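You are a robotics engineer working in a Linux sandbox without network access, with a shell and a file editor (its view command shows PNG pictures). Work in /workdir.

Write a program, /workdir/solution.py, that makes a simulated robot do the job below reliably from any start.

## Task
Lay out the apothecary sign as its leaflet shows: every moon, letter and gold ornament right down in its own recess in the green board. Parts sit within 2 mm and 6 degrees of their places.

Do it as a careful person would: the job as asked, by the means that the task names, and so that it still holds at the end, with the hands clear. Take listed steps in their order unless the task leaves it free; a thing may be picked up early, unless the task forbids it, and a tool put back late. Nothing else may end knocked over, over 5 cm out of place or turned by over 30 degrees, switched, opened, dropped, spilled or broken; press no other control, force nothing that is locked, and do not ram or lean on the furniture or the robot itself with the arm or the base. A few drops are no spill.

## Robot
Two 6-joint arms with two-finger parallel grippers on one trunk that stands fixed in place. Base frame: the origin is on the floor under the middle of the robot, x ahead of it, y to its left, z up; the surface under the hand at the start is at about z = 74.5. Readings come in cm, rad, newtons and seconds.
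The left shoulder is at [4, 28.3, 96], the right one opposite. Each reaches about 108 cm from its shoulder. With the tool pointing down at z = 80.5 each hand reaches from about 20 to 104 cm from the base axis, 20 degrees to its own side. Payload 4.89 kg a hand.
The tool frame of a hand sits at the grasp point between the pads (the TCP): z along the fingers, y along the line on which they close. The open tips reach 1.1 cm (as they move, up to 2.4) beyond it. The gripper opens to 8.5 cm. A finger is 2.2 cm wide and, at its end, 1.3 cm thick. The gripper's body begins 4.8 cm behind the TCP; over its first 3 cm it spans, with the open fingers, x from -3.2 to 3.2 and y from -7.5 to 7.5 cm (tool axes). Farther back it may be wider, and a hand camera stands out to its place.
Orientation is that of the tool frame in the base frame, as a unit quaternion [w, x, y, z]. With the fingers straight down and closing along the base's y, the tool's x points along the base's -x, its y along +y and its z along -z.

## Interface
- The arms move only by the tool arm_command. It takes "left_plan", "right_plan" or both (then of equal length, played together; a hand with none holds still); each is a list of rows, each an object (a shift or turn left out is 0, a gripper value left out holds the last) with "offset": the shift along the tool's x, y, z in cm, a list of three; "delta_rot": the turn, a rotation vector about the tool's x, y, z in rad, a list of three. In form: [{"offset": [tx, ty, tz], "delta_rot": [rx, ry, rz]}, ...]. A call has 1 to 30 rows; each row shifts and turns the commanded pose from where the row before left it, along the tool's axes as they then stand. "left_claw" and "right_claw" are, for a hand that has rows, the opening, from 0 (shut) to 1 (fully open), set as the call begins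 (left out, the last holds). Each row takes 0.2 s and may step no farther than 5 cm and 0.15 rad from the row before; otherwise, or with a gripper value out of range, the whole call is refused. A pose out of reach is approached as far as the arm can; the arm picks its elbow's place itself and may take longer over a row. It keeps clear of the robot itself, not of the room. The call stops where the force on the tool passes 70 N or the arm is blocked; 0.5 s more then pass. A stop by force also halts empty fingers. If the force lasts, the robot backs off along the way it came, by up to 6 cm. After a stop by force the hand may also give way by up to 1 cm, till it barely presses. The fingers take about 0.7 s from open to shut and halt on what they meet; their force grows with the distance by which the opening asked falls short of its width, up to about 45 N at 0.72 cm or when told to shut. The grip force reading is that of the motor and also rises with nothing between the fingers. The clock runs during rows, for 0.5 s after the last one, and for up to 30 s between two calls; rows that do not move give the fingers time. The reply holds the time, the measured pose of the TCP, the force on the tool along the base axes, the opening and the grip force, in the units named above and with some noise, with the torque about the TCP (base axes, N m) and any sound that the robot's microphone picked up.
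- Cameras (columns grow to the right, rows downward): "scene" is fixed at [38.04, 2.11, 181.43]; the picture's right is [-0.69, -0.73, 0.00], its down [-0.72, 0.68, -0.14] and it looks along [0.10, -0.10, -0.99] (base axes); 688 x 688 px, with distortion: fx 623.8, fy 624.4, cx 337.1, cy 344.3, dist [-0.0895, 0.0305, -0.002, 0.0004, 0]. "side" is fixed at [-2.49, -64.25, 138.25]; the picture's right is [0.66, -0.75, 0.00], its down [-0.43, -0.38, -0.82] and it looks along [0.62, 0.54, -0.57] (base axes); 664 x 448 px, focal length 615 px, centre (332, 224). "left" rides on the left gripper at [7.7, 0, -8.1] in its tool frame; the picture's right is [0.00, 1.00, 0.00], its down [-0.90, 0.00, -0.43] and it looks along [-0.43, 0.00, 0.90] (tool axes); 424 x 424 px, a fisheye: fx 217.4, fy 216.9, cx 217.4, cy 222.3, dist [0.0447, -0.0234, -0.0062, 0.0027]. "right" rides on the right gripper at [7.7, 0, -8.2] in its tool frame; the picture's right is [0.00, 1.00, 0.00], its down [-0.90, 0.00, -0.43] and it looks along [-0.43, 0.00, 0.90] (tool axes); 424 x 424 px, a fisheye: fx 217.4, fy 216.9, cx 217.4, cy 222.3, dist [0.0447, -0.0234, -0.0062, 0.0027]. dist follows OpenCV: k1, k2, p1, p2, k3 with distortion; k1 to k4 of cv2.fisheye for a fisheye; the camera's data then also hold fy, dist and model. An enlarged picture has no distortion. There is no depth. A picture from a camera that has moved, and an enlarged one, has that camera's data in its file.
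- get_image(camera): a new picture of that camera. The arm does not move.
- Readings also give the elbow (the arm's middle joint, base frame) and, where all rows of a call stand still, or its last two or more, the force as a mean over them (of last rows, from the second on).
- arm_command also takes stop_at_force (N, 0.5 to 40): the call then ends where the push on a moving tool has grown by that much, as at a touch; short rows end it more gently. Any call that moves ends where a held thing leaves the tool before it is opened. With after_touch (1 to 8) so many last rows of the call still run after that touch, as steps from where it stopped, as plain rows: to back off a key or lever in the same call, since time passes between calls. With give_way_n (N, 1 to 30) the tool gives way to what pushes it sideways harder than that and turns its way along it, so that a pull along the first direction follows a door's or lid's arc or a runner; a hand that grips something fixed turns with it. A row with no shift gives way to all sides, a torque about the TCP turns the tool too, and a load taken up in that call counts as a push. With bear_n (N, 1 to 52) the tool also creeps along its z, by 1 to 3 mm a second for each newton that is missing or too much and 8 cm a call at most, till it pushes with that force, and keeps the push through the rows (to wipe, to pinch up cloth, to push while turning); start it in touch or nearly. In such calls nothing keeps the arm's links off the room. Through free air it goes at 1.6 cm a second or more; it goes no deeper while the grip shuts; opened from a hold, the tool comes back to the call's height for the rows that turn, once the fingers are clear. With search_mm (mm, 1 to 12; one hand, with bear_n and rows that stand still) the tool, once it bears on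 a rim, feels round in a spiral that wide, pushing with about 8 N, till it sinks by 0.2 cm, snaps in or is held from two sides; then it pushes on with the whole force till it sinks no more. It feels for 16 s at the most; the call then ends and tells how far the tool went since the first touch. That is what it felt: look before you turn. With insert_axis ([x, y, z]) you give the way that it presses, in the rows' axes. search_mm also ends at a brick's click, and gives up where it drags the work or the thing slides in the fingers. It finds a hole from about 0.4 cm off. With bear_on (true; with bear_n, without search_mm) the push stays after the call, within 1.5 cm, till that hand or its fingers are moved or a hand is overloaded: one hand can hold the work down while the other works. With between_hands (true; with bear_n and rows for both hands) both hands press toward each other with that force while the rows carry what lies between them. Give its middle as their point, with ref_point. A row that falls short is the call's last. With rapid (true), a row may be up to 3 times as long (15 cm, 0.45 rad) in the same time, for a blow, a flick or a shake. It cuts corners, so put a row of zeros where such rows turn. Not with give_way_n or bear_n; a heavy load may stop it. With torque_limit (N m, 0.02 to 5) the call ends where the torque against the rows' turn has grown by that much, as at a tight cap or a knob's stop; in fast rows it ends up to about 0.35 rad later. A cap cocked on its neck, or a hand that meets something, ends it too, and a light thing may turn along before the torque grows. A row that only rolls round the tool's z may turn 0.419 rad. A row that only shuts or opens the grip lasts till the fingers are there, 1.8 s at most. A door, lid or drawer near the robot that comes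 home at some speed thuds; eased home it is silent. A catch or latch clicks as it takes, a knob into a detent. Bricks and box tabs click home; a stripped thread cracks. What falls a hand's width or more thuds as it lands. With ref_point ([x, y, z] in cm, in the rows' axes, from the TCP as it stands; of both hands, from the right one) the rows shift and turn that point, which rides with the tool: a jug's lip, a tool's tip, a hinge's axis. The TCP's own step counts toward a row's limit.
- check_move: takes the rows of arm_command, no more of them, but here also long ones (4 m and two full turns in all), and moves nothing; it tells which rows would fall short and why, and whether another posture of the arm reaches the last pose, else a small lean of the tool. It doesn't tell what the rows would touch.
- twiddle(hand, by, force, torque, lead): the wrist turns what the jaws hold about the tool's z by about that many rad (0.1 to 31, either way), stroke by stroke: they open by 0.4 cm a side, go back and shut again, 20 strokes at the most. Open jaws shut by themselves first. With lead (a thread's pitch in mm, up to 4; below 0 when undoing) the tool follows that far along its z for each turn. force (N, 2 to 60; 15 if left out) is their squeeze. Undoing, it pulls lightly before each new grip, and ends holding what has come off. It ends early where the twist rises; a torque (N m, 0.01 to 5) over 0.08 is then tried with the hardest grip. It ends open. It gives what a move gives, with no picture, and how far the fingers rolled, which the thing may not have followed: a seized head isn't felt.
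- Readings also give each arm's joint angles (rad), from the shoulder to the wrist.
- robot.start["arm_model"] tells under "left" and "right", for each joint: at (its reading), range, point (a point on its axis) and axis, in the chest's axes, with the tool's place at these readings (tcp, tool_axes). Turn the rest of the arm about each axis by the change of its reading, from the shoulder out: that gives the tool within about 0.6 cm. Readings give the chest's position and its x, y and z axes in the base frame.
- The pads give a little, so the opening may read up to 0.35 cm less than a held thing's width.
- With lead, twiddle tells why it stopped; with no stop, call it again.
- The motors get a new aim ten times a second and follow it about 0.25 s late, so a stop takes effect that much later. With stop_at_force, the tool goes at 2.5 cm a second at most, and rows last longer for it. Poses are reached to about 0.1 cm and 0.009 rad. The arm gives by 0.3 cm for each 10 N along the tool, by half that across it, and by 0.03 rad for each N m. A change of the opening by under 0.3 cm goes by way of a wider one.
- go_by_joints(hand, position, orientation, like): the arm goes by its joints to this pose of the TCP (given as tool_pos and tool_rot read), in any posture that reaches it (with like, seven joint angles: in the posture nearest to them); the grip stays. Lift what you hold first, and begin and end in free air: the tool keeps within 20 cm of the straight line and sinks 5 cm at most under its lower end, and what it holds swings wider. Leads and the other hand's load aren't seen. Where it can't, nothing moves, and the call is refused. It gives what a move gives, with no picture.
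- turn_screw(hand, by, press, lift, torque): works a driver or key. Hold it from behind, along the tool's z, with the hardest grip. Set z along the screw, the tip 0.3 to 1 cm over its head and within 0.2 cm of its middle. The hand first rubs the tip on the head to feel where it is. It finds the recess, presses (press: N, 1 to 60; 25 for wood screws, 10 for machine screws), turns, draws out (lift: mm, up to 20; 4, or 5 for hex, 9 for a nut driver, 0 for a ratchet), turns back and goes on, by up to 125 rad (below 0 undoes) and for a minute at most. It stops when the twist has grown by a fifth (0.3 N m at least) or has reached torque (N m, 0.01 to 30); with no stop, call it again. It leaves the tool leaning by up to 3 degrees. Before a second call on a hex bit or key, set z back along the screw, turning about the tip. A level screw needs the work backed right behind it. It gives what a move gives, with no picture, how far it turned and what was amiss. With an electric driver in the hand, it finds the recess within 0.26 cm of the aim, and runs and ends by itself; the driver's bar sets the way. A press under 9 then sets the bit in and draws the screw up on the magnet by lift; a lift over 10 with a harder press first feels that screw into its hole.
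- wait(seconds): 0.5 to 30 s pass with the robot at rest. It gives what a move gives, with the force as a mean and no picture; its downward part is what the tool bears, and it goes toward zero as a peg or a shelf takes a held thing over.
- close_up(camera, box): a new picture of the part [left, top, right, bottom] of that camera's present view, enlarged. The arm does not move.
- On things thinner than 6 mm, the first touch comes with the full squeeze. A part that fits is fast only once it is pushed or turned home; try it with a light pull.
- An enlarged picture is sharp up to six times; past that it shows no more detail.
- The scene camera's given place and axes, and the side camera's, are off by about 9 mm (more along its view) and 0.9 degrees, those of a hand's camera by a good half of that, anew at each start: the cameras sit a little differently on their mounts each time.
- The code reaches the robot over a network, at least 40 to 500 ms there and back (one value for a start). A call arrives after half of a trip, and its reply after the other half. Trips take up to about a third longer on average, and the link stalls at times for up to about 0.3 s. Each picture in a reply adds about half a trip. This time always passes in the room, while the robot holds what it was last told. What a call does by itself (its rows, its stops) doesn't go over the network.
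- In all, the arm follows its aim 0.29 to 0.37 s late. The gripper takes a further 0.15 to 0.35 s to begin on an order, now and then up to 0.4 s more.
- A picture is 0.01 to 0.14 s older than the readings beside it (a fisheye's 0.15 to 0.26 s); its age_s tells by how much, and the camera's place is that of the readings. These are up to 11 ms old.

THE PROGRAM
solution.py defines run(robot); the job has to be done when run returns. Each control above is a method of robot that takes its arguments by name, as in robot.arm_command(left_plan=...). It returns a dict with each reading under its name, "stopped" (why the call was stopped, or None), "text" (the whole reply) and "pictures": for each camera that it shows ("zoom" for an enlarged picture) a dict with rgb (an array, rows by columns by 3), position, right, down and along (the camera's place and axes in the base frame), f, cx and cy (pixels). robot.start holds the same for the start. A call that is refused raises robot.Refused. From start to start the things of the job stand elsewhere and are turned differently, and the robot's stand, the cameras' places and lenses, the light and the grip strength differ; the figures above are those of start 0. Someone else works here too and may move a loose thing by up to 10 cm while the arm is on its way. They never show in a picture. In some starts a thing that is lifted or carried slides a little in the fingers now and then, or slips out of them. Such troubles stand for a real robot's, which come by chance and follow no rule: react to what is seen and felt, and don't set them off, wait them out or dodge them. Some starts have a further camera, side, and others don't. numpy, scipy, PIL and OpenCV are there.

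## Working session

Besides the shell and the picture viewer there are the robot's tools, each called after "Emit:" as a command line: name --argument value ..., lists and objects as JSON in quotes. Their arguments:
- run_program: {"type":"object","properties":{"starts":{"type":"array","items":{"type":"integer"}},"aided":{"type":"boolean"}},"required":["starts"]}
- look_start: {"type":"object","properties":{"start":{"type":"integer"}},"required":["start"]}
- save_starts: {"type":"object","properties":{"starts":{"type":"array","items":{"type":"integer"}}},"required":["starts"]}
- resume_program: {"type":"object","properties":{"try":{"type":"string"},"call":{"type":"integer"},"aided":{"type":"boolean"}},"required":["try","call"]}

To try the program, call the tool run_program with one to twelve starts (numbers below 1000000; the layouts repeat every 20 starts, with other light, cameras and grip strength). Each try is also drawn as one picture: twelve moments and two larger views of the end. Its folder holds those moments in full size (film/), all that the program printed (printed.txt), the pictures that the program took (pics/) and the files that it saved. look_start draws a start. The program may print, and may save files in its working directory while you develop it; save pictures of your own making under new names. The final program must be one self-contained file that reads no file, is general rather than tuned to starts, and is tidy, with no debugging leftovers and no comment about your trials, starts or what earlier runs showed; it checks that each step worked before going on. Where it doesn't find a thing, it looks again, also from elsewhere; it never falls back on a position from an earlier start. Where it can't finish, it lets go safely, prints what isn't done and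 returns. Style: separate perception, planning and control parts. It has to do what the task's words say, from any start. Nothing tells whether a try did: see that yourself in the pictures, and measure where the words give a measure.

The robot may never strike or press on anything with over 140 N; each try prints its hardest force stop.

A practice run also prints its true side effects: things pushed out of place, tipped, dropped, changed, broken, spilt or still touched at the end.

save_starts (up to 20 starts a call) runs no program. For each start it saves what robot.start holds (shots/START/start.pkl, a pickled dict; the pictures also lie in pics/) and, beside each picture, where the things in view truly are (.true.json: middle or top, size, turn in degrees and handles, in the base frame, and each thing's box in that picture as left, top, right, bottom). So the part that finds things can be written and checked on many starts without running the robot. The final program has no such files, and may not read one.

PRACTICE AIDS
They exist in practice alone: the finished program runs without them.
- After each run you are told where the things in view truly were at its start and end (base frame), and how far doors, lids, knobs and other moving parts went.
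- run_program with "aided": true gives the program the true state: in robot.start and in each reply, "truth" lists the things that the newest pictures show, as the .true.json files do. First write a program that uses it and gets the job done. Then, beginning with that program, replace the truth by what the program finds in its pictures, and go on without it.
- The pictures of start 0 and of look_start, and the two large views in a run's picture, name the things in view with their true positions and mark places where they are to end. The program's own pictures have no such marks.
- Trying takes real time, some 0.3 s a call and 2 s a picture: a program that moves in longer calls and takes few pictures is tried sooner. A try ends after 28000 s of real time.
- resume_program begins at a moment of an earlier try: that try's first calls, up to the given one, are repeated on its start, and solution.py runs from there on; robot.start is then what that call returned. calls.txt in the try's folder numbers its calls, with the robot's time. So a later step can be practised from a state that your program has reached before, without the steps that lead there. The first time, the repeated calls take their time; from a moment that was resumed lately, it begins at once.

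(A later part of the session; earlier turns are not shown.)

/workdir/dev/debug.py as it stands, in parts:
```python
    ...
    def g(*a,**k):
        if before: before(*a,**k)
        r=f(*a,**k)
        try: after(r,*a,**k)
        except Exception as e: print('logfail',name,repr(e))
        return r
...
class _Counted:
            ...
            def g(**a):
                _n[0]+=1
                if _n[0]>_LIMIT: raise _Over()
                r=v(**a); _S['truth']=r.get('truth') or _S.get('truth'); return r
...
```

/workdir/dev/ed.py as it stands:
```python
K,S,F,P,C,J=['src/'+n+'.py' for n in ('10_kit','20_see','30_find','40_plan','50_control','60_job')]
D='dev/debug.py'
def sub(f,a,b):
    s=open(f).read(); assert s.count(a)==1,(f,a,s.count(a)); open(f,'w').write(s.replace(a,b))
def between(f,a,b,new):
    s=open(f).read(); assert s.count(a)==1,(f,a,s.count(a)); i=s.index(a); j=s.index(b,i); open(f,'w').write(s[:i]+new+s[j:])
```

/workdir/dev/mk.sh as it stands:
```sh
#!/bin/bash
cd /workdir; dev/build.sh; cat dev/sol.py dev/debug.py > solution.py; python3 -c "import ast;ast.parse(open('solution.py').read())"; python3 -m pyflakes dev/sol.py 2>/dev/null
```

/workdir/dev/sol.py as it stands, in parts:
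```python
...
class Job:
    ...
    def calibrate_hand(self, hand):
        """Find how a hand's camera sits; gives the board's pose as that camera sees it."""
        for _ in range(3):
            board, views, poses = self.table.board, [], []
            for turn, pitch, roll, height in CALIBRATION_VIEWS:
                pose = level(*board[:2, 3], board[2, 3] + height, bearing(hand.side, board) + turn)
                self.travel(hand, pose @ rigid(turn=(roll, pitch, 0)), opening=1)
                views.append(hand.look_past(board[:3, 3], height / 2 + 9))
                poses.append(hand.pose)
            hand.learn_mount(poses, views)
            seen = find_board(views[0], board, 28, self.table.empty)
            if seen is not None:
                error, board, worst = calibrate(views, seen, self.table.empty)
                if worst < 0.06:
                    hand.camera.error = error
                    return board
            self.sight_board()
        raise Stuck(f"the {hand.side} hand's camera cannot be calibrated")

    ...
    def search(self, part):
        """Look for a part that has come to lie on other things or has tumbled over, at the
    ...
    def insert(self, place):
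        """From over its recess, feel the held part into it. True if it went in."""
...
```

```bash
cd /workdir && cat > dev/t42.py <<'EOF'
import re,glob,collections
rows=[]
for d in sorted(glob.glob('runs/03[23]_*')):
    cur=None
    for l in open(d+'/printed.txt'):
        m=re.match(r'\[(\d+)\] PLAN (.*?) \(.*?\) (left|right) g(\(.*?\))',l)
        if m: cur=dict(run=d[-8:],n=m.group(1),shape=m.group(2),side=m.group(3),g=m.group(4),hold=[],low=[],res=''); rows.append(cur)
        elif cur and ' hold ' in l: cur['hold'].append(re.search(r'l(\S+) d (\[.*?\])',l).groups())
        elif cur and '  lower' in l: cur['low'].append(re.search(r'short (\S+)',l).group(1))
        elif cur and not cur['res'] and re.search('INSERT FAILED|seated|LOST|PICK FAILED|NOT SEATED',l): cur['res']=l.split(']')[1].strip()[:13]
for r in rows:
    if r['shape']=='letter E' and r['hold']: print(r['run'],r['n'],r['side'][0],r['g'],r['hold'][0],' '.join(r['low'][:4]),r['res'])
c=collections.Counter((r['shape'],r['res']) for r in rows if r['hold']); print(sorted(c.items()))
EOF
python3 dev/t42.py | sort -k4,8 | cut -c1-900
```

```text
_start42 209 r (-0.15 0.00 2.88 y0.0 t0.0) ('0.54', '[0.0 0.2]') 0.6 0.4 seated
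_start45 212 r (-0.15 0.00 2.88 y0.0 t0.0) ('0.50', '[0.2 0.2]') -0.2 -0.8 seated
start108 277 r (-0.15 0.00 2.88 y0.0 t0.0) ('0.50', '[-0.0 0.2]') 1.7 1.9 1.9 1.2 seated
start110 263 r (-0.15 0.00 2.88 y0.0 t0.0) ('0.46', '[-0.6 0.2]') 0.5 0.1 seated
start111 209 r (-0.15 0.00 2.88 y0.0 t0.0) ('0.54', '[-0.2 0.4]') 0.5 0.3 seated
start112 227 r (-0.15 0.00 2.88 y0.0 t0.0) ('0.48', '[0.2 0.1]') -0.8 1.1 seated
_start41 328 r (-0.15 0.00 2.88 y180.0 t0.0) ('0.59', '[-0.1 0.3]') 0.4 1.0 seated
_start43 237 r (-0.15 0.00 2.88 y180.0 t0.0) ('0.61', '[-0.3 0.2]') 1.0 0.8 seated
_start49 211 r (-0.15 0.00 2.88 y180.0 t0.0) ('0.58', '[0.0 0.1]') -0.2 -0.4 seated
_start54 228 r (-0.15 0.00 2.88 y180.0 t0.0) ('0.56', '[0.1 0.2]') 2.0 -0.5 -0.2 seated
start104 228 r (-0.15 0.00 2.88 y180.0 t0.0) ('0.61', '[0.2 0.3]') 0.1 0.2 seated
start106 265 r (-0.15 0.00 2.88 y180.0 t0.0) ('0.61', '[-0.3 0.4]') 0.7 0.2 seated
start113 257 r (-0.15 0.00 2.88 y180.0 t0.0) ('0.64', '[-0.1 0.4]') 0.9 0.6 seated
start115 260 r (-0.15 0.00 2.88 y180.0 t0.0) ('0.62', '[0.7 0.1]') 0.1 0.5 seated
start116 334 r (-0.15 0.00 2.88 y180.0 t0.0) ('0.59', '[-0.1 0.3]') 1.4 0.3 -0.1 seated
start117 228 r (-0.15 0.00 2.88 y180.0 t0.0) ('0.59', '[-0.2 0.5]') 0.6 0.3 seated
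start118 226 r (-0.15 0.00 2.88 y180.0 t0.0) ('0.61', '[-0.4 0.5]') -0.7 -0.8 seated
_start47 207 r (-0.30 0.00 2.88 y0.0 t0.0) ('0.42', '[0.4 0.3]') 0.5 0.2 seated
_start20 305 l (-0.75 0.00 2.88 y0.0 t0.0) ('0.26', '[-1.1 -0.0]') 0.2 1.9 0.4 2.1 INSERT FAILED
_start42 268 l (-0.75 0.00 2.88 y0.0 t0.0) ('0.26', '[-1.8 -0.0]') 4.9 0.3 2.0 0.6 INSERT FAILED
_start42 350 l (-0.75 0.00 2.88 y0.0 t0.0) ('0.45', '[-0.3 0.0]') -0.1 -0.4 seated
_start43 304 l (-0.75 0.00 2.88 y0.0 t0.0) ('0.48', '[-0.1 0.2]') 1.5 0.4 2.1 0.6 seated
_start47 270 l (-0.75 0.00 2.88 y0.0 t0.0) ('0.36', '[0.1 0.1]') -0.5 0.1 seated
start100 275 l (-0.75 0.00 2.88 y0.0 t0.0) ('0.57', '[-0.1 0.1]') -1.1 -0.3 seated
start106 323 l (-0.75 0.00 2.88 y0.0 t0.0) ('0.48', '[0.0 0.1]') 1.4 0.2 0.2 seated
start108 366 l (-0.75 0.00 2.88 y0.0 t0.0) ('0.47', '[-0.2 0.3]') 0.4 0.2 seated
start110 331 l (-0.75 0.00 2.88 y0.0 t0.0) ('0.50', '[-0.6 0.0]') 0.6 -0.6 seated
start112 301 l (-0.75 0.00 2.88 y0.0 t0.0) ('0.31', '[-1.0 0.2]') 0.3 1.8 -0.2 1.5 INSERT FAILED
start115 326 l (-0.75 0.00 2.88 y0.0 t0.0) ('0.54', '[0.2 0.1]') -0.8 0.3 seated
start117 292 l (-0.75 0.00 2.88 y0.0 t0.0) ('0.53', '[0.5 0.1]') -0.6 0.1 seated
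start118 310 l (-0.75 0.00 2.88 y0.0 t0.0) ('0.32', '[-1.1 0.2]') 0.2 1.6 0.2 1.5 INSERT FAILED
_start20 346 l (-0.75 0.00 2.88 y180.0 t0.0) ('0.62', '[0.2 0.1]') -0.2 -0.1 seated
_start41 386 l (-0.75 0.00 2.88 y180.0 t0.0) ('0.62', '[-0.2 0.3]') -0.1 -0.2 seated
_start45 271 l (-0.75 0.00 2.88 y180.0 t0.0) ('0.60', '[0.0 0.4]') 0.1 -0.0 seated
_start49 270 l (-0.75 0.00 2.88 y180.0 t0.0) ('0.59', '[0.3 0.4]') 0.2 0.4 seated
_start54 306 l (-0.75 0.00 2.88 y180.0 t0.0) ('0.57', '[0.3 0.4]') 0.3 0.2 seated
start104 302 l (-0.75 0.00 2.88 y180.0 t0.0) ('0.65', '[-0.1 0.3]') 1.2 0.3 seated
start111 270 l (-0.75 0.00 2.88 y180.0 t0.0) ('0.56', '[-0.2 0.3]') 0.7 -0.3 seated
start112 343 l (-0.75 0.00 2.88 y180.0 t0.0) ('0.60', '[0.2 0.4]') 0.5 0.1 seated
start113 371 l (-0.75 0.00 2.88 y180.0 t0.0) ('0.58', '[-0.2 0.5]') 0.7 1.2 seated
start116 441 l (-0.75 0.00 2.88 y180.0 t0.0) ('0.59', '[-0.8 0.3]') 1.5 0.3 0.6 seated
start118 350 l (-0.75 0.00 2.88 y180.0 t0.0) ('0.61', '[-0.3 0.2]') -0.6 -0.4 seated
start100 215 r (0.45 0.00 2.88 y180.0 t0.0) ('0.57', '[-0.2 0.4]') -0.9 -0.9 seated
_start20 247 r (0.75 0.00 2.88 y180.0 t0.0) ('0.65', '[0.3 0.1]') -0.5 -0.7 seated
[(('crescent', 'INSERT FAILED'), 1), (('crescent', 'seated'), 20), (('full moon', 'INSERT FAILED'), 1), (('full moon', 'seated'), 20), (('gibbous moon', 'INSERT FAILED'), 1), (('gibbous moon', 'seated'), 19), (('gold crest', 'INSERT FAILED'), 2), (('gold crest', 'seated'), 20), (('half moon', 'seated'), 20), (('left gold scroll', 'seated'), 20), (('letter A', 'seated'), 40), (('letter E', 'INSERT FAILED'), 4), (('letter E', 'seated'), 40), (('letter F', 'seated'), 20), (('letter I', 'seated'), 20), (('letter R', 'INSERT FAILED'), 2), (('letter R', 'seated'), 20), (('letter S', 'seated'), 20), (('right gold scroll',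 'seated'), 20), (('thick crescent', 'seated'), 20), (('thin crescent', 'seated'), 20)]
```

```bash
cd /workdir && python3 - <<'EOF'
import sys; sys.path.insert(0,'dev')
from ed import *
sub(J,'''        for _ in range(3):
            board, views, poses''','''        for tolerance in (0.06, 0.08, 0.12):
            board, views, poses''')
sub(J,'if worst < 0.06:','if worst < tolerance:')
EOF
dev/mk.sh; sed -n 1,92p src/30_find.py; sed -n 135,392p src/30_find.py
```

```text
# ---- Finding things without a first guess ---------------------------------------------


def sweep(picture, stencil_at, yaws):
    """Slide a stencil over a picture at each yaw; gives each place's best score and yaw."""
    stencils, count = [stencil_at(yaw) for yaw in yaws], len(picture)
    size = fft.next_fast_len(count + max(map(len, stencils)) // 2, True)

    def spectrum(square):
        channels = np.moveaxis(np.atleast_3d(square), 2, 0).astype(np.float32, order="C")
        return fft.fft(fft.rfft(channels, size, axis=2), size, axis=1)

    whole = spectrum(picture)
    best, best_yaw = np.full((count, count), -np.inf, np.float32), np.zeros((count, count))
    for yaw, stencil in zip(yaws, stencils):
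        scores = fft.irfft2((whole * spectrum(stencil[::-1, ::-1])).sum(0), (size, size))
        margin = len(stencil) // 2
        scores = scores[margin:margin + count, margin:margin + count]
        best_yaw[scores > best] = yaw
        np.maximum(best, scores, out=best)
    return best, best_yaw


def pose_in(frame, cell, scores, yaws, index):
    """The pose that a cell of a sweep stands for."""
    row, column = (np.array(index) - len(scores) // 2) * cell
    return frame @ level(column, row, 0, yaws[tuple(index)])


def paint(polygons, yaw, half, cell):
    """How much of each cell of a square the turned polygons cover."""
    count = 2 * round(half / cell) + 1
    canvas = np.zeros((4 * count,) * 2, np.uint8)
    turned = [carry(level(0, 0, 0, yaw), p)[:, :2] * 4 / cell + 2 * count - 0.5 for p in polygons]
    cv2.fillPoly(canvas, [np.round(p * 16).astype(np.int32) for p in turned], 255, shift=4)
    return cv2.resize(canvas, (count, count), interpolation=cv2.INTER_AREA) / np.float32(255)


def find_board(view, around, half, empty):
    """The board, anywhere in a square about a pose on the level of its top; None if unseen."""
    cell = 0.4
    frame = level(*around[:3, 3], 0)

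    def relief(shades, seen):
        seen = seen.astype(np.float32)
        mean = blur(shades * seen, 6) / (blur(seen, 6) + 1e-3)
        return blur(np.clip(shades - mean, -0.5, 0.5) * seen, 1)

    def stencil_at(yaw):
        light = [seat.shape.outline + [seat.x, seat.y] for seat in SEATS] + [PRINT_FIELD]
        shades = 0.7 * (paint(light, yaw, 27, cell) - paint([BOARD_OUTLINE], yaw, 27, cell))
        return relief(shades, np.ones_like(shades))

    colours, seen = view.flatten(frame, half, cell)
    picture = relief(np.log(colours.mean(-1) + 10), seen)
    scores, yaws = sweep(picture, stencil_at, np.radians(np.arange(0, 360, 4)))
    guess = pose_in(frame, cell, scores, yaws, np.unravel_index(scores.argmax(), scores.shape))
    fit = align([view], guess, BoardEdges(empty, outline=True), UPRIGHT, 1.2)
    return fit.pose if fit.quality > 0.42 else None


def part_cues(colours, seen, gold):
    """For each cell: its edge (as a doubled angle), the edge's strength, and a wrong colour."""
    red, yellow = excess(colours, RED, GREEN), excess(colours, GREEN, BLUE)
    if gold:
        tones = np.dstack([red / 0.008, yellow / 0.05])
        wrong = 1 - cv2.dilate(ramp(red, 0.02, 0.06) * ramp(yellow, 0.2, 0.35), np.ones((3, 3)))
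    else:
        tones = np.log(colours + 20) / 0.035
        wrong = np.maximum(ramp(np.hypot(red, yellow), 0.1, 0.2), ramp(-colours.mean(-1), -80, -50))
    down, across = np.gradient(tones, axis=(0, 1))
    doubled = ((across + 1j * down) ** 2).sum(-1)
    energy = (across ** 2 + down ** 2).sum(-1)
    edge = doubled / (energy + 1) * seen
    return np.dstack([edge.real, edge.imag, np.abs(edge) * (not gold), wrong]).astype(np.float32)


@lru_cache(2000)
def part_stencil(shape, yaw, cell):
    """Weights for those cues: edges along the outline, and a plain face of the right colour."""
    loops = [shape.outline] + shape.holes
    face = paint(loops, yaw, shape.radius + 2 * cell, cell)
    down, across = np.gradient(blur(face, 0.6))
    edge = (across + 1j * down) ** 2
    core = cv2.distanceTransform(np.uint8(face > 0.5), cv2.DIST_L2, 5) > 2.5 + BEVEL / cell
    edge /= np.abs(edge).sum()
    return np.dstack([edge.real, edge.imag, -0.5 * core / max(core.sum(), 10),
                      -0.5 * face / face.sum()]).astype(np.float32)


@dataclass(eq=False)
def silhouette(shape, eye):
    """The shape as it shows from over its face: gold walls are of one colour with that."""
    if not shape.gold:
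        return shape
    wall = shape.height - shape.foot
    foot = shape.outline + (eye[:2] - shape.outline) * wall / (eye[2] + wall)
    return replace(shape, outline=hull_of(np.concatenate([shape.outline, foot])))


def face_cues(view, shape, face, half, cell):
    cues = part_cues(*view.flatten(face, half, cell), shape.gold)
    if face[2, 2] < 0.7 and not shape.gold:  # a steep face mirrors the colour of the table
        cues[..., 3] = 0
    return cues


def grain(view, shape, plane):
    """The fine pattern of light and shade within a part's outline on a plane."""
    colours, _ = view.flatten(plane, shape.radius, 0.06)
    shades = np.log(colours.mean(-1) + 10)
    shades = blur(shades, 1) - blur(shades, 4)
    return shades[paint([0.9 * shape.outline], 0, shape.radius, 0.06) > 0.5]


def likeness(view, shape, pose):
    cell = max(0.05, view.pixel_size(pose[:3, 3]))
    face = face_of(view, shape, pose)
    seen = silhouette(shape, view.eye_in(face))
    cues = face_cues(view, shape, face, seen.radius + 2 * cell, cell)
    score = float((cues * part_stencil(seen, 0, cell)).sum())
    if shape.gold:  # it has a relief on top and none underneath
        rough = ramp(np.median(np.abs(grain(view, shape, face))), 0.02, 0.05)
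        score -= 0.5 * abs(float(rough) - bool(view.eye_in(pose)[2] > 0))
    return score


def inspect(view, shape, guess, reach):
    """The part of this shape that fits the picture best, near a guess and on its level."""
    pose = align([view], guess, PartEdges(shape), LEVEL, reach).pose
    return Part(shape, pose, likeness(view, shape, pose), view)


def facing_views(views, pose):
    return [view for view in views if view.squareness(pose) > SQUARE_ENOUGH]


def joint_likeness(views, shape, pose):
    """The likeness in all views that see a face of the part; nil unless two of them do."""
    values = [likeness(view, shape, pose) for view in facing_views(views, pose)]
    return float(np.mean(values)) if len(values) > 1 else 0.0


def triangulate(views, shape, guess, reach):
    """The same with any height and tilt, from pictures that were taken from several sides."""
    facing = facing_views(views, guess) or views
    pose = align(facing, guess, PartEdges(shape), FREE, reach).pose
    return Part(shape, shape.face_up(pose), joint_likeness(views, shape, pose), facing[-1])


def track(part, view, guess):
    """The pose of a known part close to a guess: a plain one's by its edges, a gold one's by
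    its relief. None if it is not there."""
    if not part.shape.gold:
        return inspect(view, part.shape, guess, 0.4).pose

    def moved(values):
        return guess @ level(*values[:2], 0, values[2] / part.shape.radius)

    def pattern(view, pose):
        shades = grain(view, part.shape, pose @ rigid((0, 0, part.shape.top)))
        return shades / (np.linalg.norm(shades) + 1e-6)

    known = pattern(part.view, part.pose)
    options = {"initial_simplex": 0.06 * np.eye(4, 3), "xatol": 0.003, "fatol": 0.003}
    best = minimize(lambda values: -known @ pattern(view, moved(values)), np.zeros(3),
                    method="Nelder-Mead", options=options)
    return moved(best.x) if best.fun < -0.5 else None


def yaws_of(shape):
    return np.arange(0, shape.period or 0.1, 0.4 / shape.radius)


def find_parts(view, frame, half, shapes=SHAPES):
    """All that could be parts standing on the frame's level, in a square about it."""
    cell = SEARCH_CELL
    flat = view.flatten(frame @ rigid((0, 0, 1.2)), half + 4, cell)
    cues = {gold: blur(part_cues(*flat, gold), 0.6) for gold in (False, True)}
    sweeps = {shape: sweep(cues[shape.gold], lambda yaw: part_stencil(shape, yaw, cell),
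                           yaws_of(shape)) for shape in shapes}
    rival = maximum_filter(np.max([scores for scores, _ in sweeps.values()], 0), round(2 / cell))
    parts = []
    for shape, (scores, yaws) in sweeps.items():
        peaks = (scores == maximum_filter(scores, round(2 / cell))) & (scores > 0.3)
        for index in np.argwhere(peaks & (scores > 0.75 * rival)):
            guess = pose_in(frame, cell, scores, yaws, index)
            if np.abs((inverse(frame) @ guess)[:2, 3]).max() < half + 1:
                parts += [inspect(view, shape, pose, 0.6 if shape.gold else 0.3)
                          for pose in look_alikes(shape, guess)]
    return parts


def look_alikes(shape, pose):
    return [pose, pose @ level(0, 0, 0, np.pi)] if shape is S else [pose]


def postures(shape):
    """Tilts that cover all the ways in which a part may lie, most finely on its side."""
    for tilt in np.radians([0, 20, 40, 58, 75, 90] + [105, 122, 140, 160, 180] * (not shape.axis)):
        count = 36 if np.sin(tilt) > 0.99 else max(round(18 * np.sin(tilt)), 1)
        yield from (rigid(turn=turn) for turn in at_height(circle(tilt, count), 0))


def best_on_plane(view, shape, frame, half):
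    """The score and the pose of the best match among those parallel to a frame and near it."""
    cell, face = SEARCH_CELL, face_of(view, shape, frame)
    cues = face_cues(view, shape, face, half + shape.radius, cell)

    def stencil_at(yaw):
        return part_stencil(silhouette(shape, view.eye_in(face @ level(0, 0, 0, yaw))), yaw, cell)

    rim = round(shape.radius / cell)
    scores, yaws = (values[rim:-rim, rim:-rim] for values in
                    sweep(blur(cues, 0.6), stencil_at, yaws_of(shape)))
    index = np.unravel_index(scores.argmax(), scores.shape)
    return scores[index], pose_in(frame, cell, scores, yaws, index)


def find_tumbled(views, shape, spot):
    """Readings of a part that lies near a spot in any posture, from views all round it."""
    guesses = []
    for posture in postures(shape):
        frame = rigid(spot) @ posture @ rigid((0, 0, -shape.height / 2))
        view = max(views, key=lambda view: view.squareness(frame))
        guesses.append((*best_on_plane(view, shape, frame, 2.5), view))
    readings = []
    for _, guess, view in sorted(guesses, key=lambda guess: -guess[0])[:12]:
        ray = guess[:3, 3] - view.eye
        guess = max((rigid(share * ray) @ guess for share in np.linspace(-0.08, 0.08, 13)),
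                    key=lambda pose: joint_likeness(views, shape, pose))
        readings += [triangulate(views, shape, pose, 0.6) for pose in look_alikes(shape, guess)]
    return readings


def face_points(shape, step):
    cover = paint([shape.outline] + shape.holes, 0, shape.radius, step)
    return step * (np.argwhere(cover.T > 0.5) - len(cover) // 2)


@lru_cache(None)
def skin(shape, step=0.25):
    """Evenly spread points on a part's wall and faces, and their normals."""
    rim, outward = trace_loops([shape.outline], step)
    face = face_points(shape, step)
    layers = [(at_height(rim, z), at_height(outward, 0))
              for z in np.arange(step / 2, shape.height, step)]
    layers += [(at_height(face, z), at_height(0 * face, side))
               for z, side in ((0, -1), (shape.height, 1))]
    return tuple(np.concatenate(column) for column in zip(*layers))


class Pallor:
    """In what share of the views each point of the space about a spot is pale. The space that
    other parts take counts as dark."""
    CELL, HALF = 0.12, np.array([36, 36, 20])

    def __init__(self, views, spot, others):
        self.corner = spot - self.CELL * self.HALF
        grid = self.corner + self.CELL * np.moveaxis(np.indices(2 * self.HALF + 1), 0, -1)
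        cues = [part_cues(*view.sample(grid.reshape(len(grid), -1, 3)), False) for view in views]
        self.shares = 1 - np.mean([cue[..., 3] for cue in cues], 0).reshape(grid.shape[:3])
        for other in others:
            points = carry(inverse(other.pose), grid)
            near = (self.shares > 0.5) & (np.linalg.norm(points, axis=-1) < other.shape.radius + 2)
            self.shares[near] *= ((distance_to(other.shape.outline, points[near][:, :2]) > 0.1)
                                  | (points[near][:, 2] > other.shape.top + 0.3))
        self.pale = grid[(self.shares > 0.8) & (np.linalg.norm(grid - spot, axis=-1) < 2.5)]

    def best_place(self, shape, posture):
        """Shift and turn a part in this posture so that most of what faces up is in the pale;
        gives the score and the pose."""
        points, normals = skin(shape)
        weights = ramp(normals @ posture[2, :3], 0.45, 0.85)
        posture = rigid(-carry(posture, np.average(points, 0, weights))) @ posture
        points, weights = carry(posture, points[weights > 0]), weights[weights > 0]
        random = np.random.default_rng(0)
        trials = np.c_[random.choice(self.pale, 400), random.uniform(-np.pi, np.pi, 400)]
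        for spread in (0.3, 0.2, 0.12, 0.07, 0.04):
            trials += random.normal(0, spread, trials.shape)
            turns = Rotation.from_euler("z", trials[:, 3:]).as_matrix()
            cells = (turns @ points.T + (trials[:, :3] - self.corner)[..., None]) / self.CELL
            scores = (map_coordinates(self.shares, cells.swapaxes(0, 1), order=1) - 0.65) @ weights
            trials = np.repeat(trials[np.argsort(-scores)[:12]], 16, 0)
        return scores.max(), level(*trials[0]) @ posture


def find_pale(views, shape, spot, others, hints):
    """Readings of a plain part near a spot by the surfaces that it turns up, also if it shows
    no face; from views all round it. The hints are readings that may be right."""
    pallor, readings = Pallor(views, spot, others), []
    guesses = [pallor.best_place(shape, posture) for posture in postures(shape) if pallor.pale.size]
    guesses = [pose for _, pose in sorted(guesses, key=lambda guess: -guess[0])[:30]]
    for pose in guesses + [hint.pose for hint in hints]:
        for reach in (0.5, 0.25):
            fit = align(views, pose, PaleEdges(shape, pose), FREE, reach)
            pose = fit.pose
        readings.append(Part(shape, shape.face_up(pose), 0.25 + 0.7 * fit.quality, views[-1]))
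    return readings


def find_changes(view, before, frame, gold):
    """The spots on a level at which a fixed camera now shows something of a part's colour that
    it did not show before, outside what the view ignores."""
    cell, half = 0.25, 55
    view.usable &= np.abs(np.log((view.rgb + 20) / (before.rgb + 20))).max(-1) > 0.15
    colours, seen = view.flatten(frame, half, cell)
    mask = np.uint8(seen & (part_cues(colours, seen, gold)[..., 3] < 0.5))
    mask = cv2.morphologyEx(mask, cv2.MORPH_OPEN, np.ones((3, 3)))
    _, _, sizes, middles = cv2.connectedComponentsWithStats(cv2.dilate(mask, np.ones((3, 3))))
    areas = sizes[:, cv2.CC_STAT_AREA] * cell ** 2
    return list(carry(frame, middles[(areas > 2) & (areas < 60)] * cell - half))


def sort_out(candidates, wanted, least=0.6):
    """The best readings that do not overlap, with no more of a shape than are wanted."""
    wanted, parts = list(wanted), []
    for part in sorted(candidates, key=lambda part: -part.merit):
        if part.likeness > least and part.shape in wanted and not any(map(part.overlaps, parts)):
            wanted.remove(part.shape)
            parts.append(part)
    return parts


def find_leaflet(view, table):
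    """The leaflet's pose, found by its print, or None."""
    shades = np.array([["#+.".index(mark) for mark in row] for row in LEAFLET_PRINT], float)
    rows, columns = (np.indices(shades.shape) + 0.5).reshape(2, -1)
    spots = carry(LEAFLET_FACE, np.c_[(columns / shades.shape[1] - 0.5) * LEAFLET_WIDTH,
                                      (1 - rows / shades.shape[0]) * LEAFLET_HEIGHT])
    shades = (shades.ravel() - shades.mean()) / shades.std()
    blurred = copy(view)
    blurred.rgb = blur(view.rgb, 0.6 / view.pixel_size(np.array([80, 0, table])))

    def best_of(xs, ys, yaws):
        places = np.stack(np.meshgrid(xs, ys, [table]), -1).reshape(-1, 3)
        found = []
        for yaw in yaws:
            colours, seen = blurred.sample(places[:, None] + carry(level(0, 0, 0, yaw), spots))
            light = colours.mean(-1) * seen
            light -= seen * (light.sum(1) / (seen.sum(1) + 1))[:, None]
            scores = (light * shades).mean(1) / (light.std(1) + 3)
            found.append((scores.max(), *places[scores.argmax(), :2], yaw))
        return max(found)

    _, x, y, yaw = best_of(np.arange(55, 110, 2), np.arange(-45, 46, 2), np.arange(-2.3, -0.8, 0.1))
    steps = np.linspace(-1, 1, 13)
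    score, x, y, yaw = best_of(x + 2 * steps, y + 2 * steps, yaw + 0.1 * steps)
    return level(x, y, table, yaw) if score > 0.45 else None
```

```bash
cd /workdir && cp -r src backup/src_v7b
```

```text
(no output)
```

Emit:
run_program --starts '[201,202,203,205,207,209,214,219,226,228,235,236]'

```text
start 201: the program ran to its end; ended at 1080 s after 517 calls; force stops 0; side effects: none; picture: runs/034_start201/film.png
truly, at the start (base frame, cm): recessed sign board middle [64.9, -2.5, 75.2], turned -91.0 degrees; full moon middle [53.6, 37.3, 75.1], turned 127.0 degrees; gibbous moon middle [50.9, -26.3, 75.1], turned -178.0 degrees; half moon middle [51.2, -34.4, 75.1], turned -109.0 degrees; thick crescent moon middle [47.6, 22.2, 75.1], turned 58.0 degrees; crescent moon middle [46.9, -18.4, 75.1], turned 34.0 degrees; thin crescent moon middle [60.4, 33.0, 75.1], turned 34.0 degrees; sign letter a middle [74.4, 36.6, 75.1], turned -61.0 degrees; sign letter f middle [57.7, 24.6, 75.1], turned -80.0 degrees; sign letter a middle [50.8, -44.0, 75.1], turned 162.0 degrees; sign letter e middle [71.1, 30.5, 75.1], turned -127.0 degrees; sign letter r middle [46.7, 32.6, 75.1], turned 163.0 degrees; sign letter i middle [60.6, -38.5, 75.1], turned 37.0 degrees; sign letter e middle [60.4, -30.6, 75.1], turned 98.0 degrees; sign letter s middle [45.8, -10.3, 75.1], turned -162.0 degrees; gold scroll middle [70.1, -28.0, 75.2], turned 85.0 degrees
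truly, at the end (base frame, cm): recessed sign board middle [64.8, -2.3, 75.2], turned -91.0 degrees; full moon middle [58.3, 10.8, 75.7], turned 3.0 degrees; gibbous moon middle [58.8, 6.0, 75.7], turned -95.0 degrees; half moon middle [59.0, 0.8, 75.7], turned -91.0 degrees; thick crescent moon middle [58.8, -4.4, 75.7], turned -92.0 degrees; crescent moon middle [58.5, -9.6, 75.7], turned -91.0 degrees; thin crescent moon middle [57.8, -14.7, 75.7], turned -91.0 degrees; sign letter a middle [64.5, 4.3, 75.7], turned -91.0 degrees; sign letter f middle [64.4, 7.5, 75.7], turned -91.0 degrees; sign letter a middle [69.1, -2.3, 75.7], turned -91.0 degrees; sign letter e middle [64.3, 0.9, 75.7], turned -91.0 degrees; sign letter r middle [64.3, -2.5, 75.7], turned -91.0 degrees; sign letter i middle [64.3, -5.4, 75.7], turned 89.0 degrees; sign letter e middle [64.2, -8.2, 75.7], turned -91.0 degrees; sign letter s middle [64.1, -12.1, 75.7], turned -91.0 degrees; gold scroll middle [70.5, 7.4, 75.8], turned -91.0 degrees
.10 -2.36 75.14 y-91.0 t0.4) d [-0.3 0.6 0.2] l 0.94
[514]   seated
[516] find_board (65.04 -2.40 76.75 y-91.2 t0.0) q0.76
[516] leaflet (82.67 -4.67 74.52 y-92.6 t0.0)
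[517] review (64.83 -2.35 75.62 y-91.0 t0.0) [] 0.96/0.5 0.96/0.2 0.96/0.2 0.92/0.7 0.94/0.7 0.95/0.6 0.93/0.7 0.95/0.7 0.95/0.3 0.95/0.3 0.95/0.8 0.95/1.0 0.95/0.6 0.63/1.1 0.62/1.4 0.63/1.7 0.95/0.6
The sign is laid out.
cpu 82
....................................................................................................................................................................................................................................................................................................................................................................................................................................................................................................................................................................................................................................................................................................................................................................................................................................................................................................................................................................................................................................................................................................................................................................................................................................................................................................................................................................................................................................................................................................................................................................................................................................................................................................................................................................................................................................................................................................................................................................................................................................................................................................................................................................................

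start 202: the program ran to its end; ended at 894 s after 448 calls; force stops 0; side effects: none; picture: runs/034_start202/film.png
truly, at the start (base frame, cm): recessed sign board middle [67.1, -7.6, 75.2], turned -91.0 degrees; full moon middle [51.3, 32.8, 75.1], turned -114.0 degrees; gibbous moon middle [51.1, -38.9, 75.1], turned -115.0 degrees; half moon middle [59.7, -41.3, 75.1], turned 151.0 degrees; thick crescent moon middle [53.9, 16.4, 75.1], turned -160.0 degrees; crescent moon middle [64.5, -30.2, 75.1], turned 116.0 degrees; thin crescent moon middle [59.1, 16.7, 75.1], turned -81.0 degrees; sign letter a middle [76.4, 31.1, 75.1], turned 141.0 degrees; sign letter f middle [71.1, 13.9, 75.1], turned -105.0 degrees; sign letter a middle [58.6, -49.1, 75.1], turned 53.0 degrees; sign letter e middle [58.0, 30.5, 75.1], turned -41.0 degrees; sign letter r middle [50.7, 22.7, 75.1], turned 4.0 degrees; sign letter i middle [69.4, -49.4, 75.1], turned -57.0 degrees; sign letter e middle [57.0, -35.4, 75.1], turned 14.0 degrees; sign letter s middle [48.5, -18.9, 75.1], turned -124.0 degrees; gold scroll middle [78.2, -33.7, 75.2], turned -99.0 degrees
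truly, at the end (base frame, cm): recessed sign board middle [67.1, -7.6, 75.2], turned -91.0 degrees; full moon middle [60.6, 5.5, 75.7], turned 125.0 degrees; gibbous moon middle [61.1, 0.7, 75.7], turned -92.0 degrees; half moon middle [61.1, -4.5, 75.7], turned -92.0 degrees; thick crescent moon middle [61.0, -9.7, 75.7], turned -91.0 degrees; crescent moon middle [60.7, -14.9, 75.7], turned -91.0 degrees; thin crescent moon middle [60.1, -20.0, 75.7], turned -92.0 degrees; sign letter a middle [66.6, -1.1, 75.7], turned -91.0 degrees; sign letter f middle [66.7, 2.2, 75.7], turned -91.0 degrees; sign letter a middle [71.4, -7.6, 75.7], turned -91.0 degrees; sign letter e middle [66.6, -4.4, 75.7], turned -90.0 degrees; sign letter r middle [66.5, -7.8, 75.7], turned -91.0 degrees; sign letter i middle [66.5, -10.7, 75.7], turned 89.0 degrees; sign letter e middle [66.5, -13.5, 75.7], turned -92.0 degrees; sign letter s middle [66.4, -17.4, 75.7], turned -91.0 degrees; gold scroll middle [72.8, 2.1, 75.8], turned -91.0 degrees
1.45 -7.49 75.14 y-91.4 t2.0) d [0.3 1.0 0.2] l 0.88
[445]   seated
[447] find_board (67.17 -7.48 75.86 y-91.2 t0.0) q0.82
[447] leaflet (88.33 -6.67 74.52 y-92.6 t0.0)
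[448] review (67.12 -7.51 75.62 y-91.1 t0.0) [] 0.95/0.6 0.96/0.4 0.91/0.5 0.90/1.3 0.93/1.0 0.92/0.3 0.93/0.8 0.93/0.2 0.90/0.3 0.94/0.9 0.91/0.7 0.90/1.0 0.91/0.9 0.85/0.4 0.91/0.6 0.95/0.7 0.92/0.2
The sign is laid out.
cpu 65
....................................................................................................................................................................................................................................................................................................................................................................................................................................................................................................................................................................................................................................................................................................................................................................................................................................................................................................................................................................................................................................................................................................................................................................................................................................................................................................................................................................................................................................................................................................................................................................................................................................................................................................................................................................................................................................................................................................................................................................................................................................................................................................................................................................................

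start 203: the program ran to its end; ended at 918 s after 437 calls; force stops 0; side effects: none; picture: runs/034_start203/film.png
truly, at the start (base frame, cm): recessed sign board middle [56.2, -2.5, 75.2], turned -90.0 degrees; full moon middle [45.3, 34.6, 75.1], turned 51.0 degrees; gibbous moon middle [44.9, -34.6, 75.1], turned -17.0 degrees; half moon middle [50.4, -41.9, 75.1], turned 11.0 degrees; thick crescent moon middle [37.5, 18.6, 75.1], turned -51.0 degrees; crescent moon middle [58.5, -25.2, 75.1], turned -171.0 degrees; thin crescent moon middle [52.1, 30.2, 75.1], turned -38.0 degrees; sign letter a middle [71.1, 34.4, 75.1], turned -124.0 degrees; sign letter f middle [54.4, 20.5, 75.1], turned -51.0 degrees; sign letter a middle [44.2, -42.9, 75.1], turned -102.0 degrees; sign letter e middle [57.2, 35.5, 75.1], turned 104.0 degrees; sign letter r middle [44.2, 20.4, 75.1], turned -173.0 degrees; sign letter i middle [59.9, -42.3, 75.1], turned 131.0 degrees; sign letter e middle [52.9, -31.3, 75.1], turned -109.0 degrees; sign letter s middle [46.4, -28.2, 75.1], turned -142.0 degrees; gold scroll middle [62.8, -32.0, 75.2], turned 90.0 degrees
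truly, at the end (base frame, cm): recessed sign board middle [56.1, -2.5, 75.2], turned -90.0 degrees; full moon middle [49.6, 10.5, 75.7], turned -71.0 degrees; gibbous moon middle [50.0, 5.7, 75.7], turned -91.0 degrees; half moon middle [50.3, 0.6, 75.7], turned -91.0 degrees; thick crescent moon middle [50.1, -4.7, 75.7], turned -91.0 degrees; crescent moon middle [49.9, -9.9, 75.7], turned -90.0 degrees; thin crescent moon middle [49.4, -15.0, 75.7], turned -91.0 degrees; sign letter a middle [55.7, 4.0, 75.7], turned -91.0 degrees; sign letter f middle [55.8, 7.2, 75.7], turned -90.0 degrees; sign letter a middle [60.5, -2.5, 75.7], turned -90.0 degrees; sign letter e middle [55.6, 0.6, 75.7], turned -90.0 degrees; sign letter r middle [55.6, -2.7, 75.7], turned -90.0 degrees; sign letter i middle [55.6, -5.7, 75.7], turned -90.0 degrees; sign letter e middle [55.6, -8.4, 75.7], turned -90.0 degrees; sign letter s middle [55.6, -12.3, 75.7], turned -90.0 degrees; gold scroll middle [61.6, 7.3, 75.8], turned -90.0 degrees
0.47 -2.47 75.12 y-90.2 t0.5) d [0.3 0.7 0.2] l 0.93
[433]   seated
[436] find_board (56.15 -2.46 75.94 y-90.7 t0.0) q0.85
[436] leaflet (75.67 -9.67 74.50 y-83.1 t0.0)
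[437] review (56.13 -2.50 75.60 y-90.6 t0.0) [] 0.94/0.4 0.95/0.3 0.90/0.5 0.91/0.1 0.93/0.9 0.93/0.4 0.94/0.6 0.96/0.8 0.96/0.4 0.95/0.4 0.96/0.8 0.96/0.5 0.88/0.3 0.89/0.7 0.90/0.8 0.94/0.6 0.95/0.1
The sign is laid out.
cpu 60
....................................................................................................................................................................................................................................................................................................................................................................................................................................................................................................................................................................................................................................................................................................................................................................................................................................................................................................................................................................................................................................................................................................................................................................................................................................................................................................................................................................................................................................................................................................................................................................................................................................................................................................................................................................................................................................................................................................................................................................................................................................................................................................................................................................................

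start 205: the program ran to its end; ended at 941 s after 472 calls; force stops 0; side effects: none; picture: runs/034_start205/film.png
truly, at the start (base frame, cm): recessed sign board middle [66.6, -2.5, 75.2], turned -90.0 degrees; full moon middle [58.2, 35.3, 75.1], turned -13.0 degrees; gibbous moon middle [54.9, -36.6, 75.1], turned -77.0 degrees; half moon middle [60.6, -43.0, 75.1], turned -78.0 degrees; thick crescent moon middle [49.2, 19.0, 75.1], turned -2.0 degrees; crescent moon middle [58.8, -25.4, 75.1], turned 88.0 degrees; thin crescent moon middle [64.8, 28.8, 75.1], turned -67.0 degrees; sign letter a middle [70.5, 31.1, 75.1], turned -82.0 degrees; sign letter f middle [61.5, 21.5, 75.1], turned -73.0 degrees; sign letter a middle [47.9, -34.0, 75.1], turned 173.0 degrees; sign letter e middle [64.3, 34.5, 75.1], turned -178.0 degrees; sign letter r middle [53.4, 29.5, 75.1], turned 79.0 degrees; sign letter i middle [67.1, -35.5, 75.1], turned 108.0 degrees; sign letter e middle [69.9, -24.8, 75.1], turned -4.0 degrees; sign letter s middle [49.1, -26.8, 75.1], turned 169.0 degrees; gold scroll middle [74.1, -31.9, 75.2], turned -7.0 degrees
truly, at the end (base frame, cm): recessed sign board middle [66.6, -2.5, 75.2], turned -90.0 degrees; full moon middle [60.0, 10.5, 75.7], turned -39.0 degrees; gibbous moon middle [60.4, 5.6, 75.7], turned -92.0 degrees; half moon middle [60.8, 0.5, 75.7], turned -90.0 degrees; thick crescent moon middle [60.8, -4.7, 75.7], turned -92.0 degrees; crescent moon middle [60.5, -9.9, 75.7], turned -89.0 degrees; thin crescent moon middle [59.9, -15.1, 75.7], turned -90.0 degrees; sign letter a middle [66.1, 4.0, 75.7], turned -90.0 degrees; sign letter f middle [66.1, 7.3, 75.7], turned -90.0 degrees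; sign letter a middle [70.9, -2.5, 75.7], turned -90.0 degrees; sign letter e middle [66.1, 0.6, 75.7], turned -90.0 degrees; sign letter r middle [66.1, -2.7, 75.7], turned -90.0 degrees; sign letter i middle [66.2, -5.6, 75.7], turned 89.0 degrees; sign letter e middle [66.1, -8.4, 75.7], turned -90.0 degrees; sign letter s middle [66.1, -12.3, 75.7], turned -90.0 degrees; gold scroll middle [72.2, 7.3, 75.8], turned -90.0 degrees
0.97 -2.51 75.17 y-89.7 t0.6) d [0.1 0.7 0.1] l 0.91
[469]   seated
[471] find_board (66.69 -2.53 75.76 y-90.2 t0.0) q0.82
[471] leaflet (85.33 -4.00 74.56 y-92.6 t0.0)
[472] review (66.66 -2.56 75.66 y-90.2 t0.0) [] 0.95/0.3 0.95/0.7 0.95/0.2 0.91/0.6 0.93/0.4 0.94/0.7 0.92/0.6 0.92/0.6 0.94/0.4 0.91/0.3 0.94/0.8 0.91/0.6 0.92/0.7 0.91/0.5 0.87/0.2 0.90/0.6 0.93/0.2
The sign is laid out.
cpu 72
...........................................................................................................................................................................................................................................................................................................................................................................................................................................................................................................................................................................................................................................................................................................................................................................................................................................................................................................................................................................................................................................................................................................................................................................................................................................................................................................................................................................................................................................................................................................................................................................................................................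.........................................................................................................................................................................................................................................................................................................................................................................................................................................................................................................................................................

start 207: the program ran to its end; ended at 1058 s after 551 calls; force stops 0; side effects: none; picture: runs/034_start207/film.png
truly, at the start (base frame, cm): recessed sign board middle [57.1, -11.8, 75.2], turned 1.0 degrees; full moon middle [41.4, 29.8, 75.1], turned -77.0 degrees; gibbous moon middle [51.1, -41.0, 75.1], turned -44.0 degrees; half moon middle [40.9, -37.7, 75.1], turned -170.0 degrees; thick crescent moon middle [47.3, 6.6, 75.1], turned 53.0 degrees; crescent moon middle [51.5, -33.0, 75.1], turned -35.0 degrees; thin crescent moon middle [40.5, 6.4, 75.1], turned -88.0 degrees; sign letter a middle [70.5, 27.2, 75.1], turned -96.0 degrees; sign letter f middle [49.2, 13.0, 75.1], turned -48.0 degrees; sign letter a middle [49.2, -47.9, 75.1], turned -84.0 degrees; sign letter e middle [41.7, 15.3, 75.1], turned -81.0 degrees; sign letter r middle [50.9, 28.4, 75.1], turned -143.0 degrees; sign letter i middle [81.7, -41.6, 75.1], turned -172.0 degrees; sign letter e middle [72.8, -36.5, 75.1], turned 32.0 degrees; sign letter s middle [44.6, -31.7, 75.1], turned -102.0 degrees; gold scroll middle [60.8, -32.8, 75.2], turned 103.0 degrees
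truly, at the end (base frame, cm): recessed sign board middle [57.0, -11.7, 75.2], turned 1.0 degrees; full moon middle [44.2, -18.7, 75.7], turned -106.0 degrees; gibbous moon middle [49.0, -18.1, 75.7], turned 1.0 degrees; half moon middle [54.2, -17.8, 75.7], turned 1.0 degrees; thick crescent moon middle [59.4, -17.6, 75.7], turned 2.0 degrees; crescent moon middle [64.6, -17.9, 75.7], turned 2.0 degrees; thin crescent moon middle [69.7, -18.2, 75.7], turned 2.0 degrees; sign letter a middle [56.9, -7.5, 75.7], turned 1.0 degrees; sign letter f middle [47.3, -12.4, 75.7], turned 1.0 degrees; sign letter a middle [50.6, -12.4, 75.7], turned 3.0 degrees; sign letter e middle [54.0, -12.3, 75.7], turned 1.0 degrees; sign letter r middle [57.3, -12.3, 75.7], turned 1.0 degrees; sign letter i middle [60.1, -12.2, 75.7], turned -178.0 degrees; sign letter e middle [63.0, -12.1, 75.7], turned 1.0 degrees; sign letter s middle [66.9, -12.0, 75.7], turned 1.0 degrees; gold scroll middle [47.1, -6.4, 75.8], turned 2.0 degrees
 (59.35 -17.54 75.15 y2.1 t2.7) d [0.1 1.2 0.1] l 0.89
[547]   seated
[550] find_board (56.99 -11.68 75.85 y1.1 t0.0) q0.75
[550] leaflet (77.67 -7.67 74.54 y-89.8 t0.0)
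[551] review (56.99 -11.75 75.64 y1.1 t0.0) [] 0.96/0.3 0.95/0.7 0.96/1.0 0.91/0.9 0.93/0.7 0.92/0.7 0.93/0.8 0.93/0.1 0.92/0.9 0.95/0.9 0.91/0.1 0.90/0.7 0.91/0.5 0.82/0.7 0.79/1.0 0.85/0.9 0.95/0.5
The sign is laid out.
cpu 98
....................................................................................................................................................................................................................................................................................................................................................................................................................................................................................................................................................................................................................................................................................................................................................................................................................................................................................................................................................................................................................................................................................................................................................................................................................................................................................................................................................................................................................................................................................................................................................................................................................................................................................................................................................................................................................................................................................................................................................................................................................................................................................................................................................................................

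start 209: the program ran to its end; ended at 900 s after 434 calls; force stops 0; side effects: none; picture: runs/034_start209/film.png
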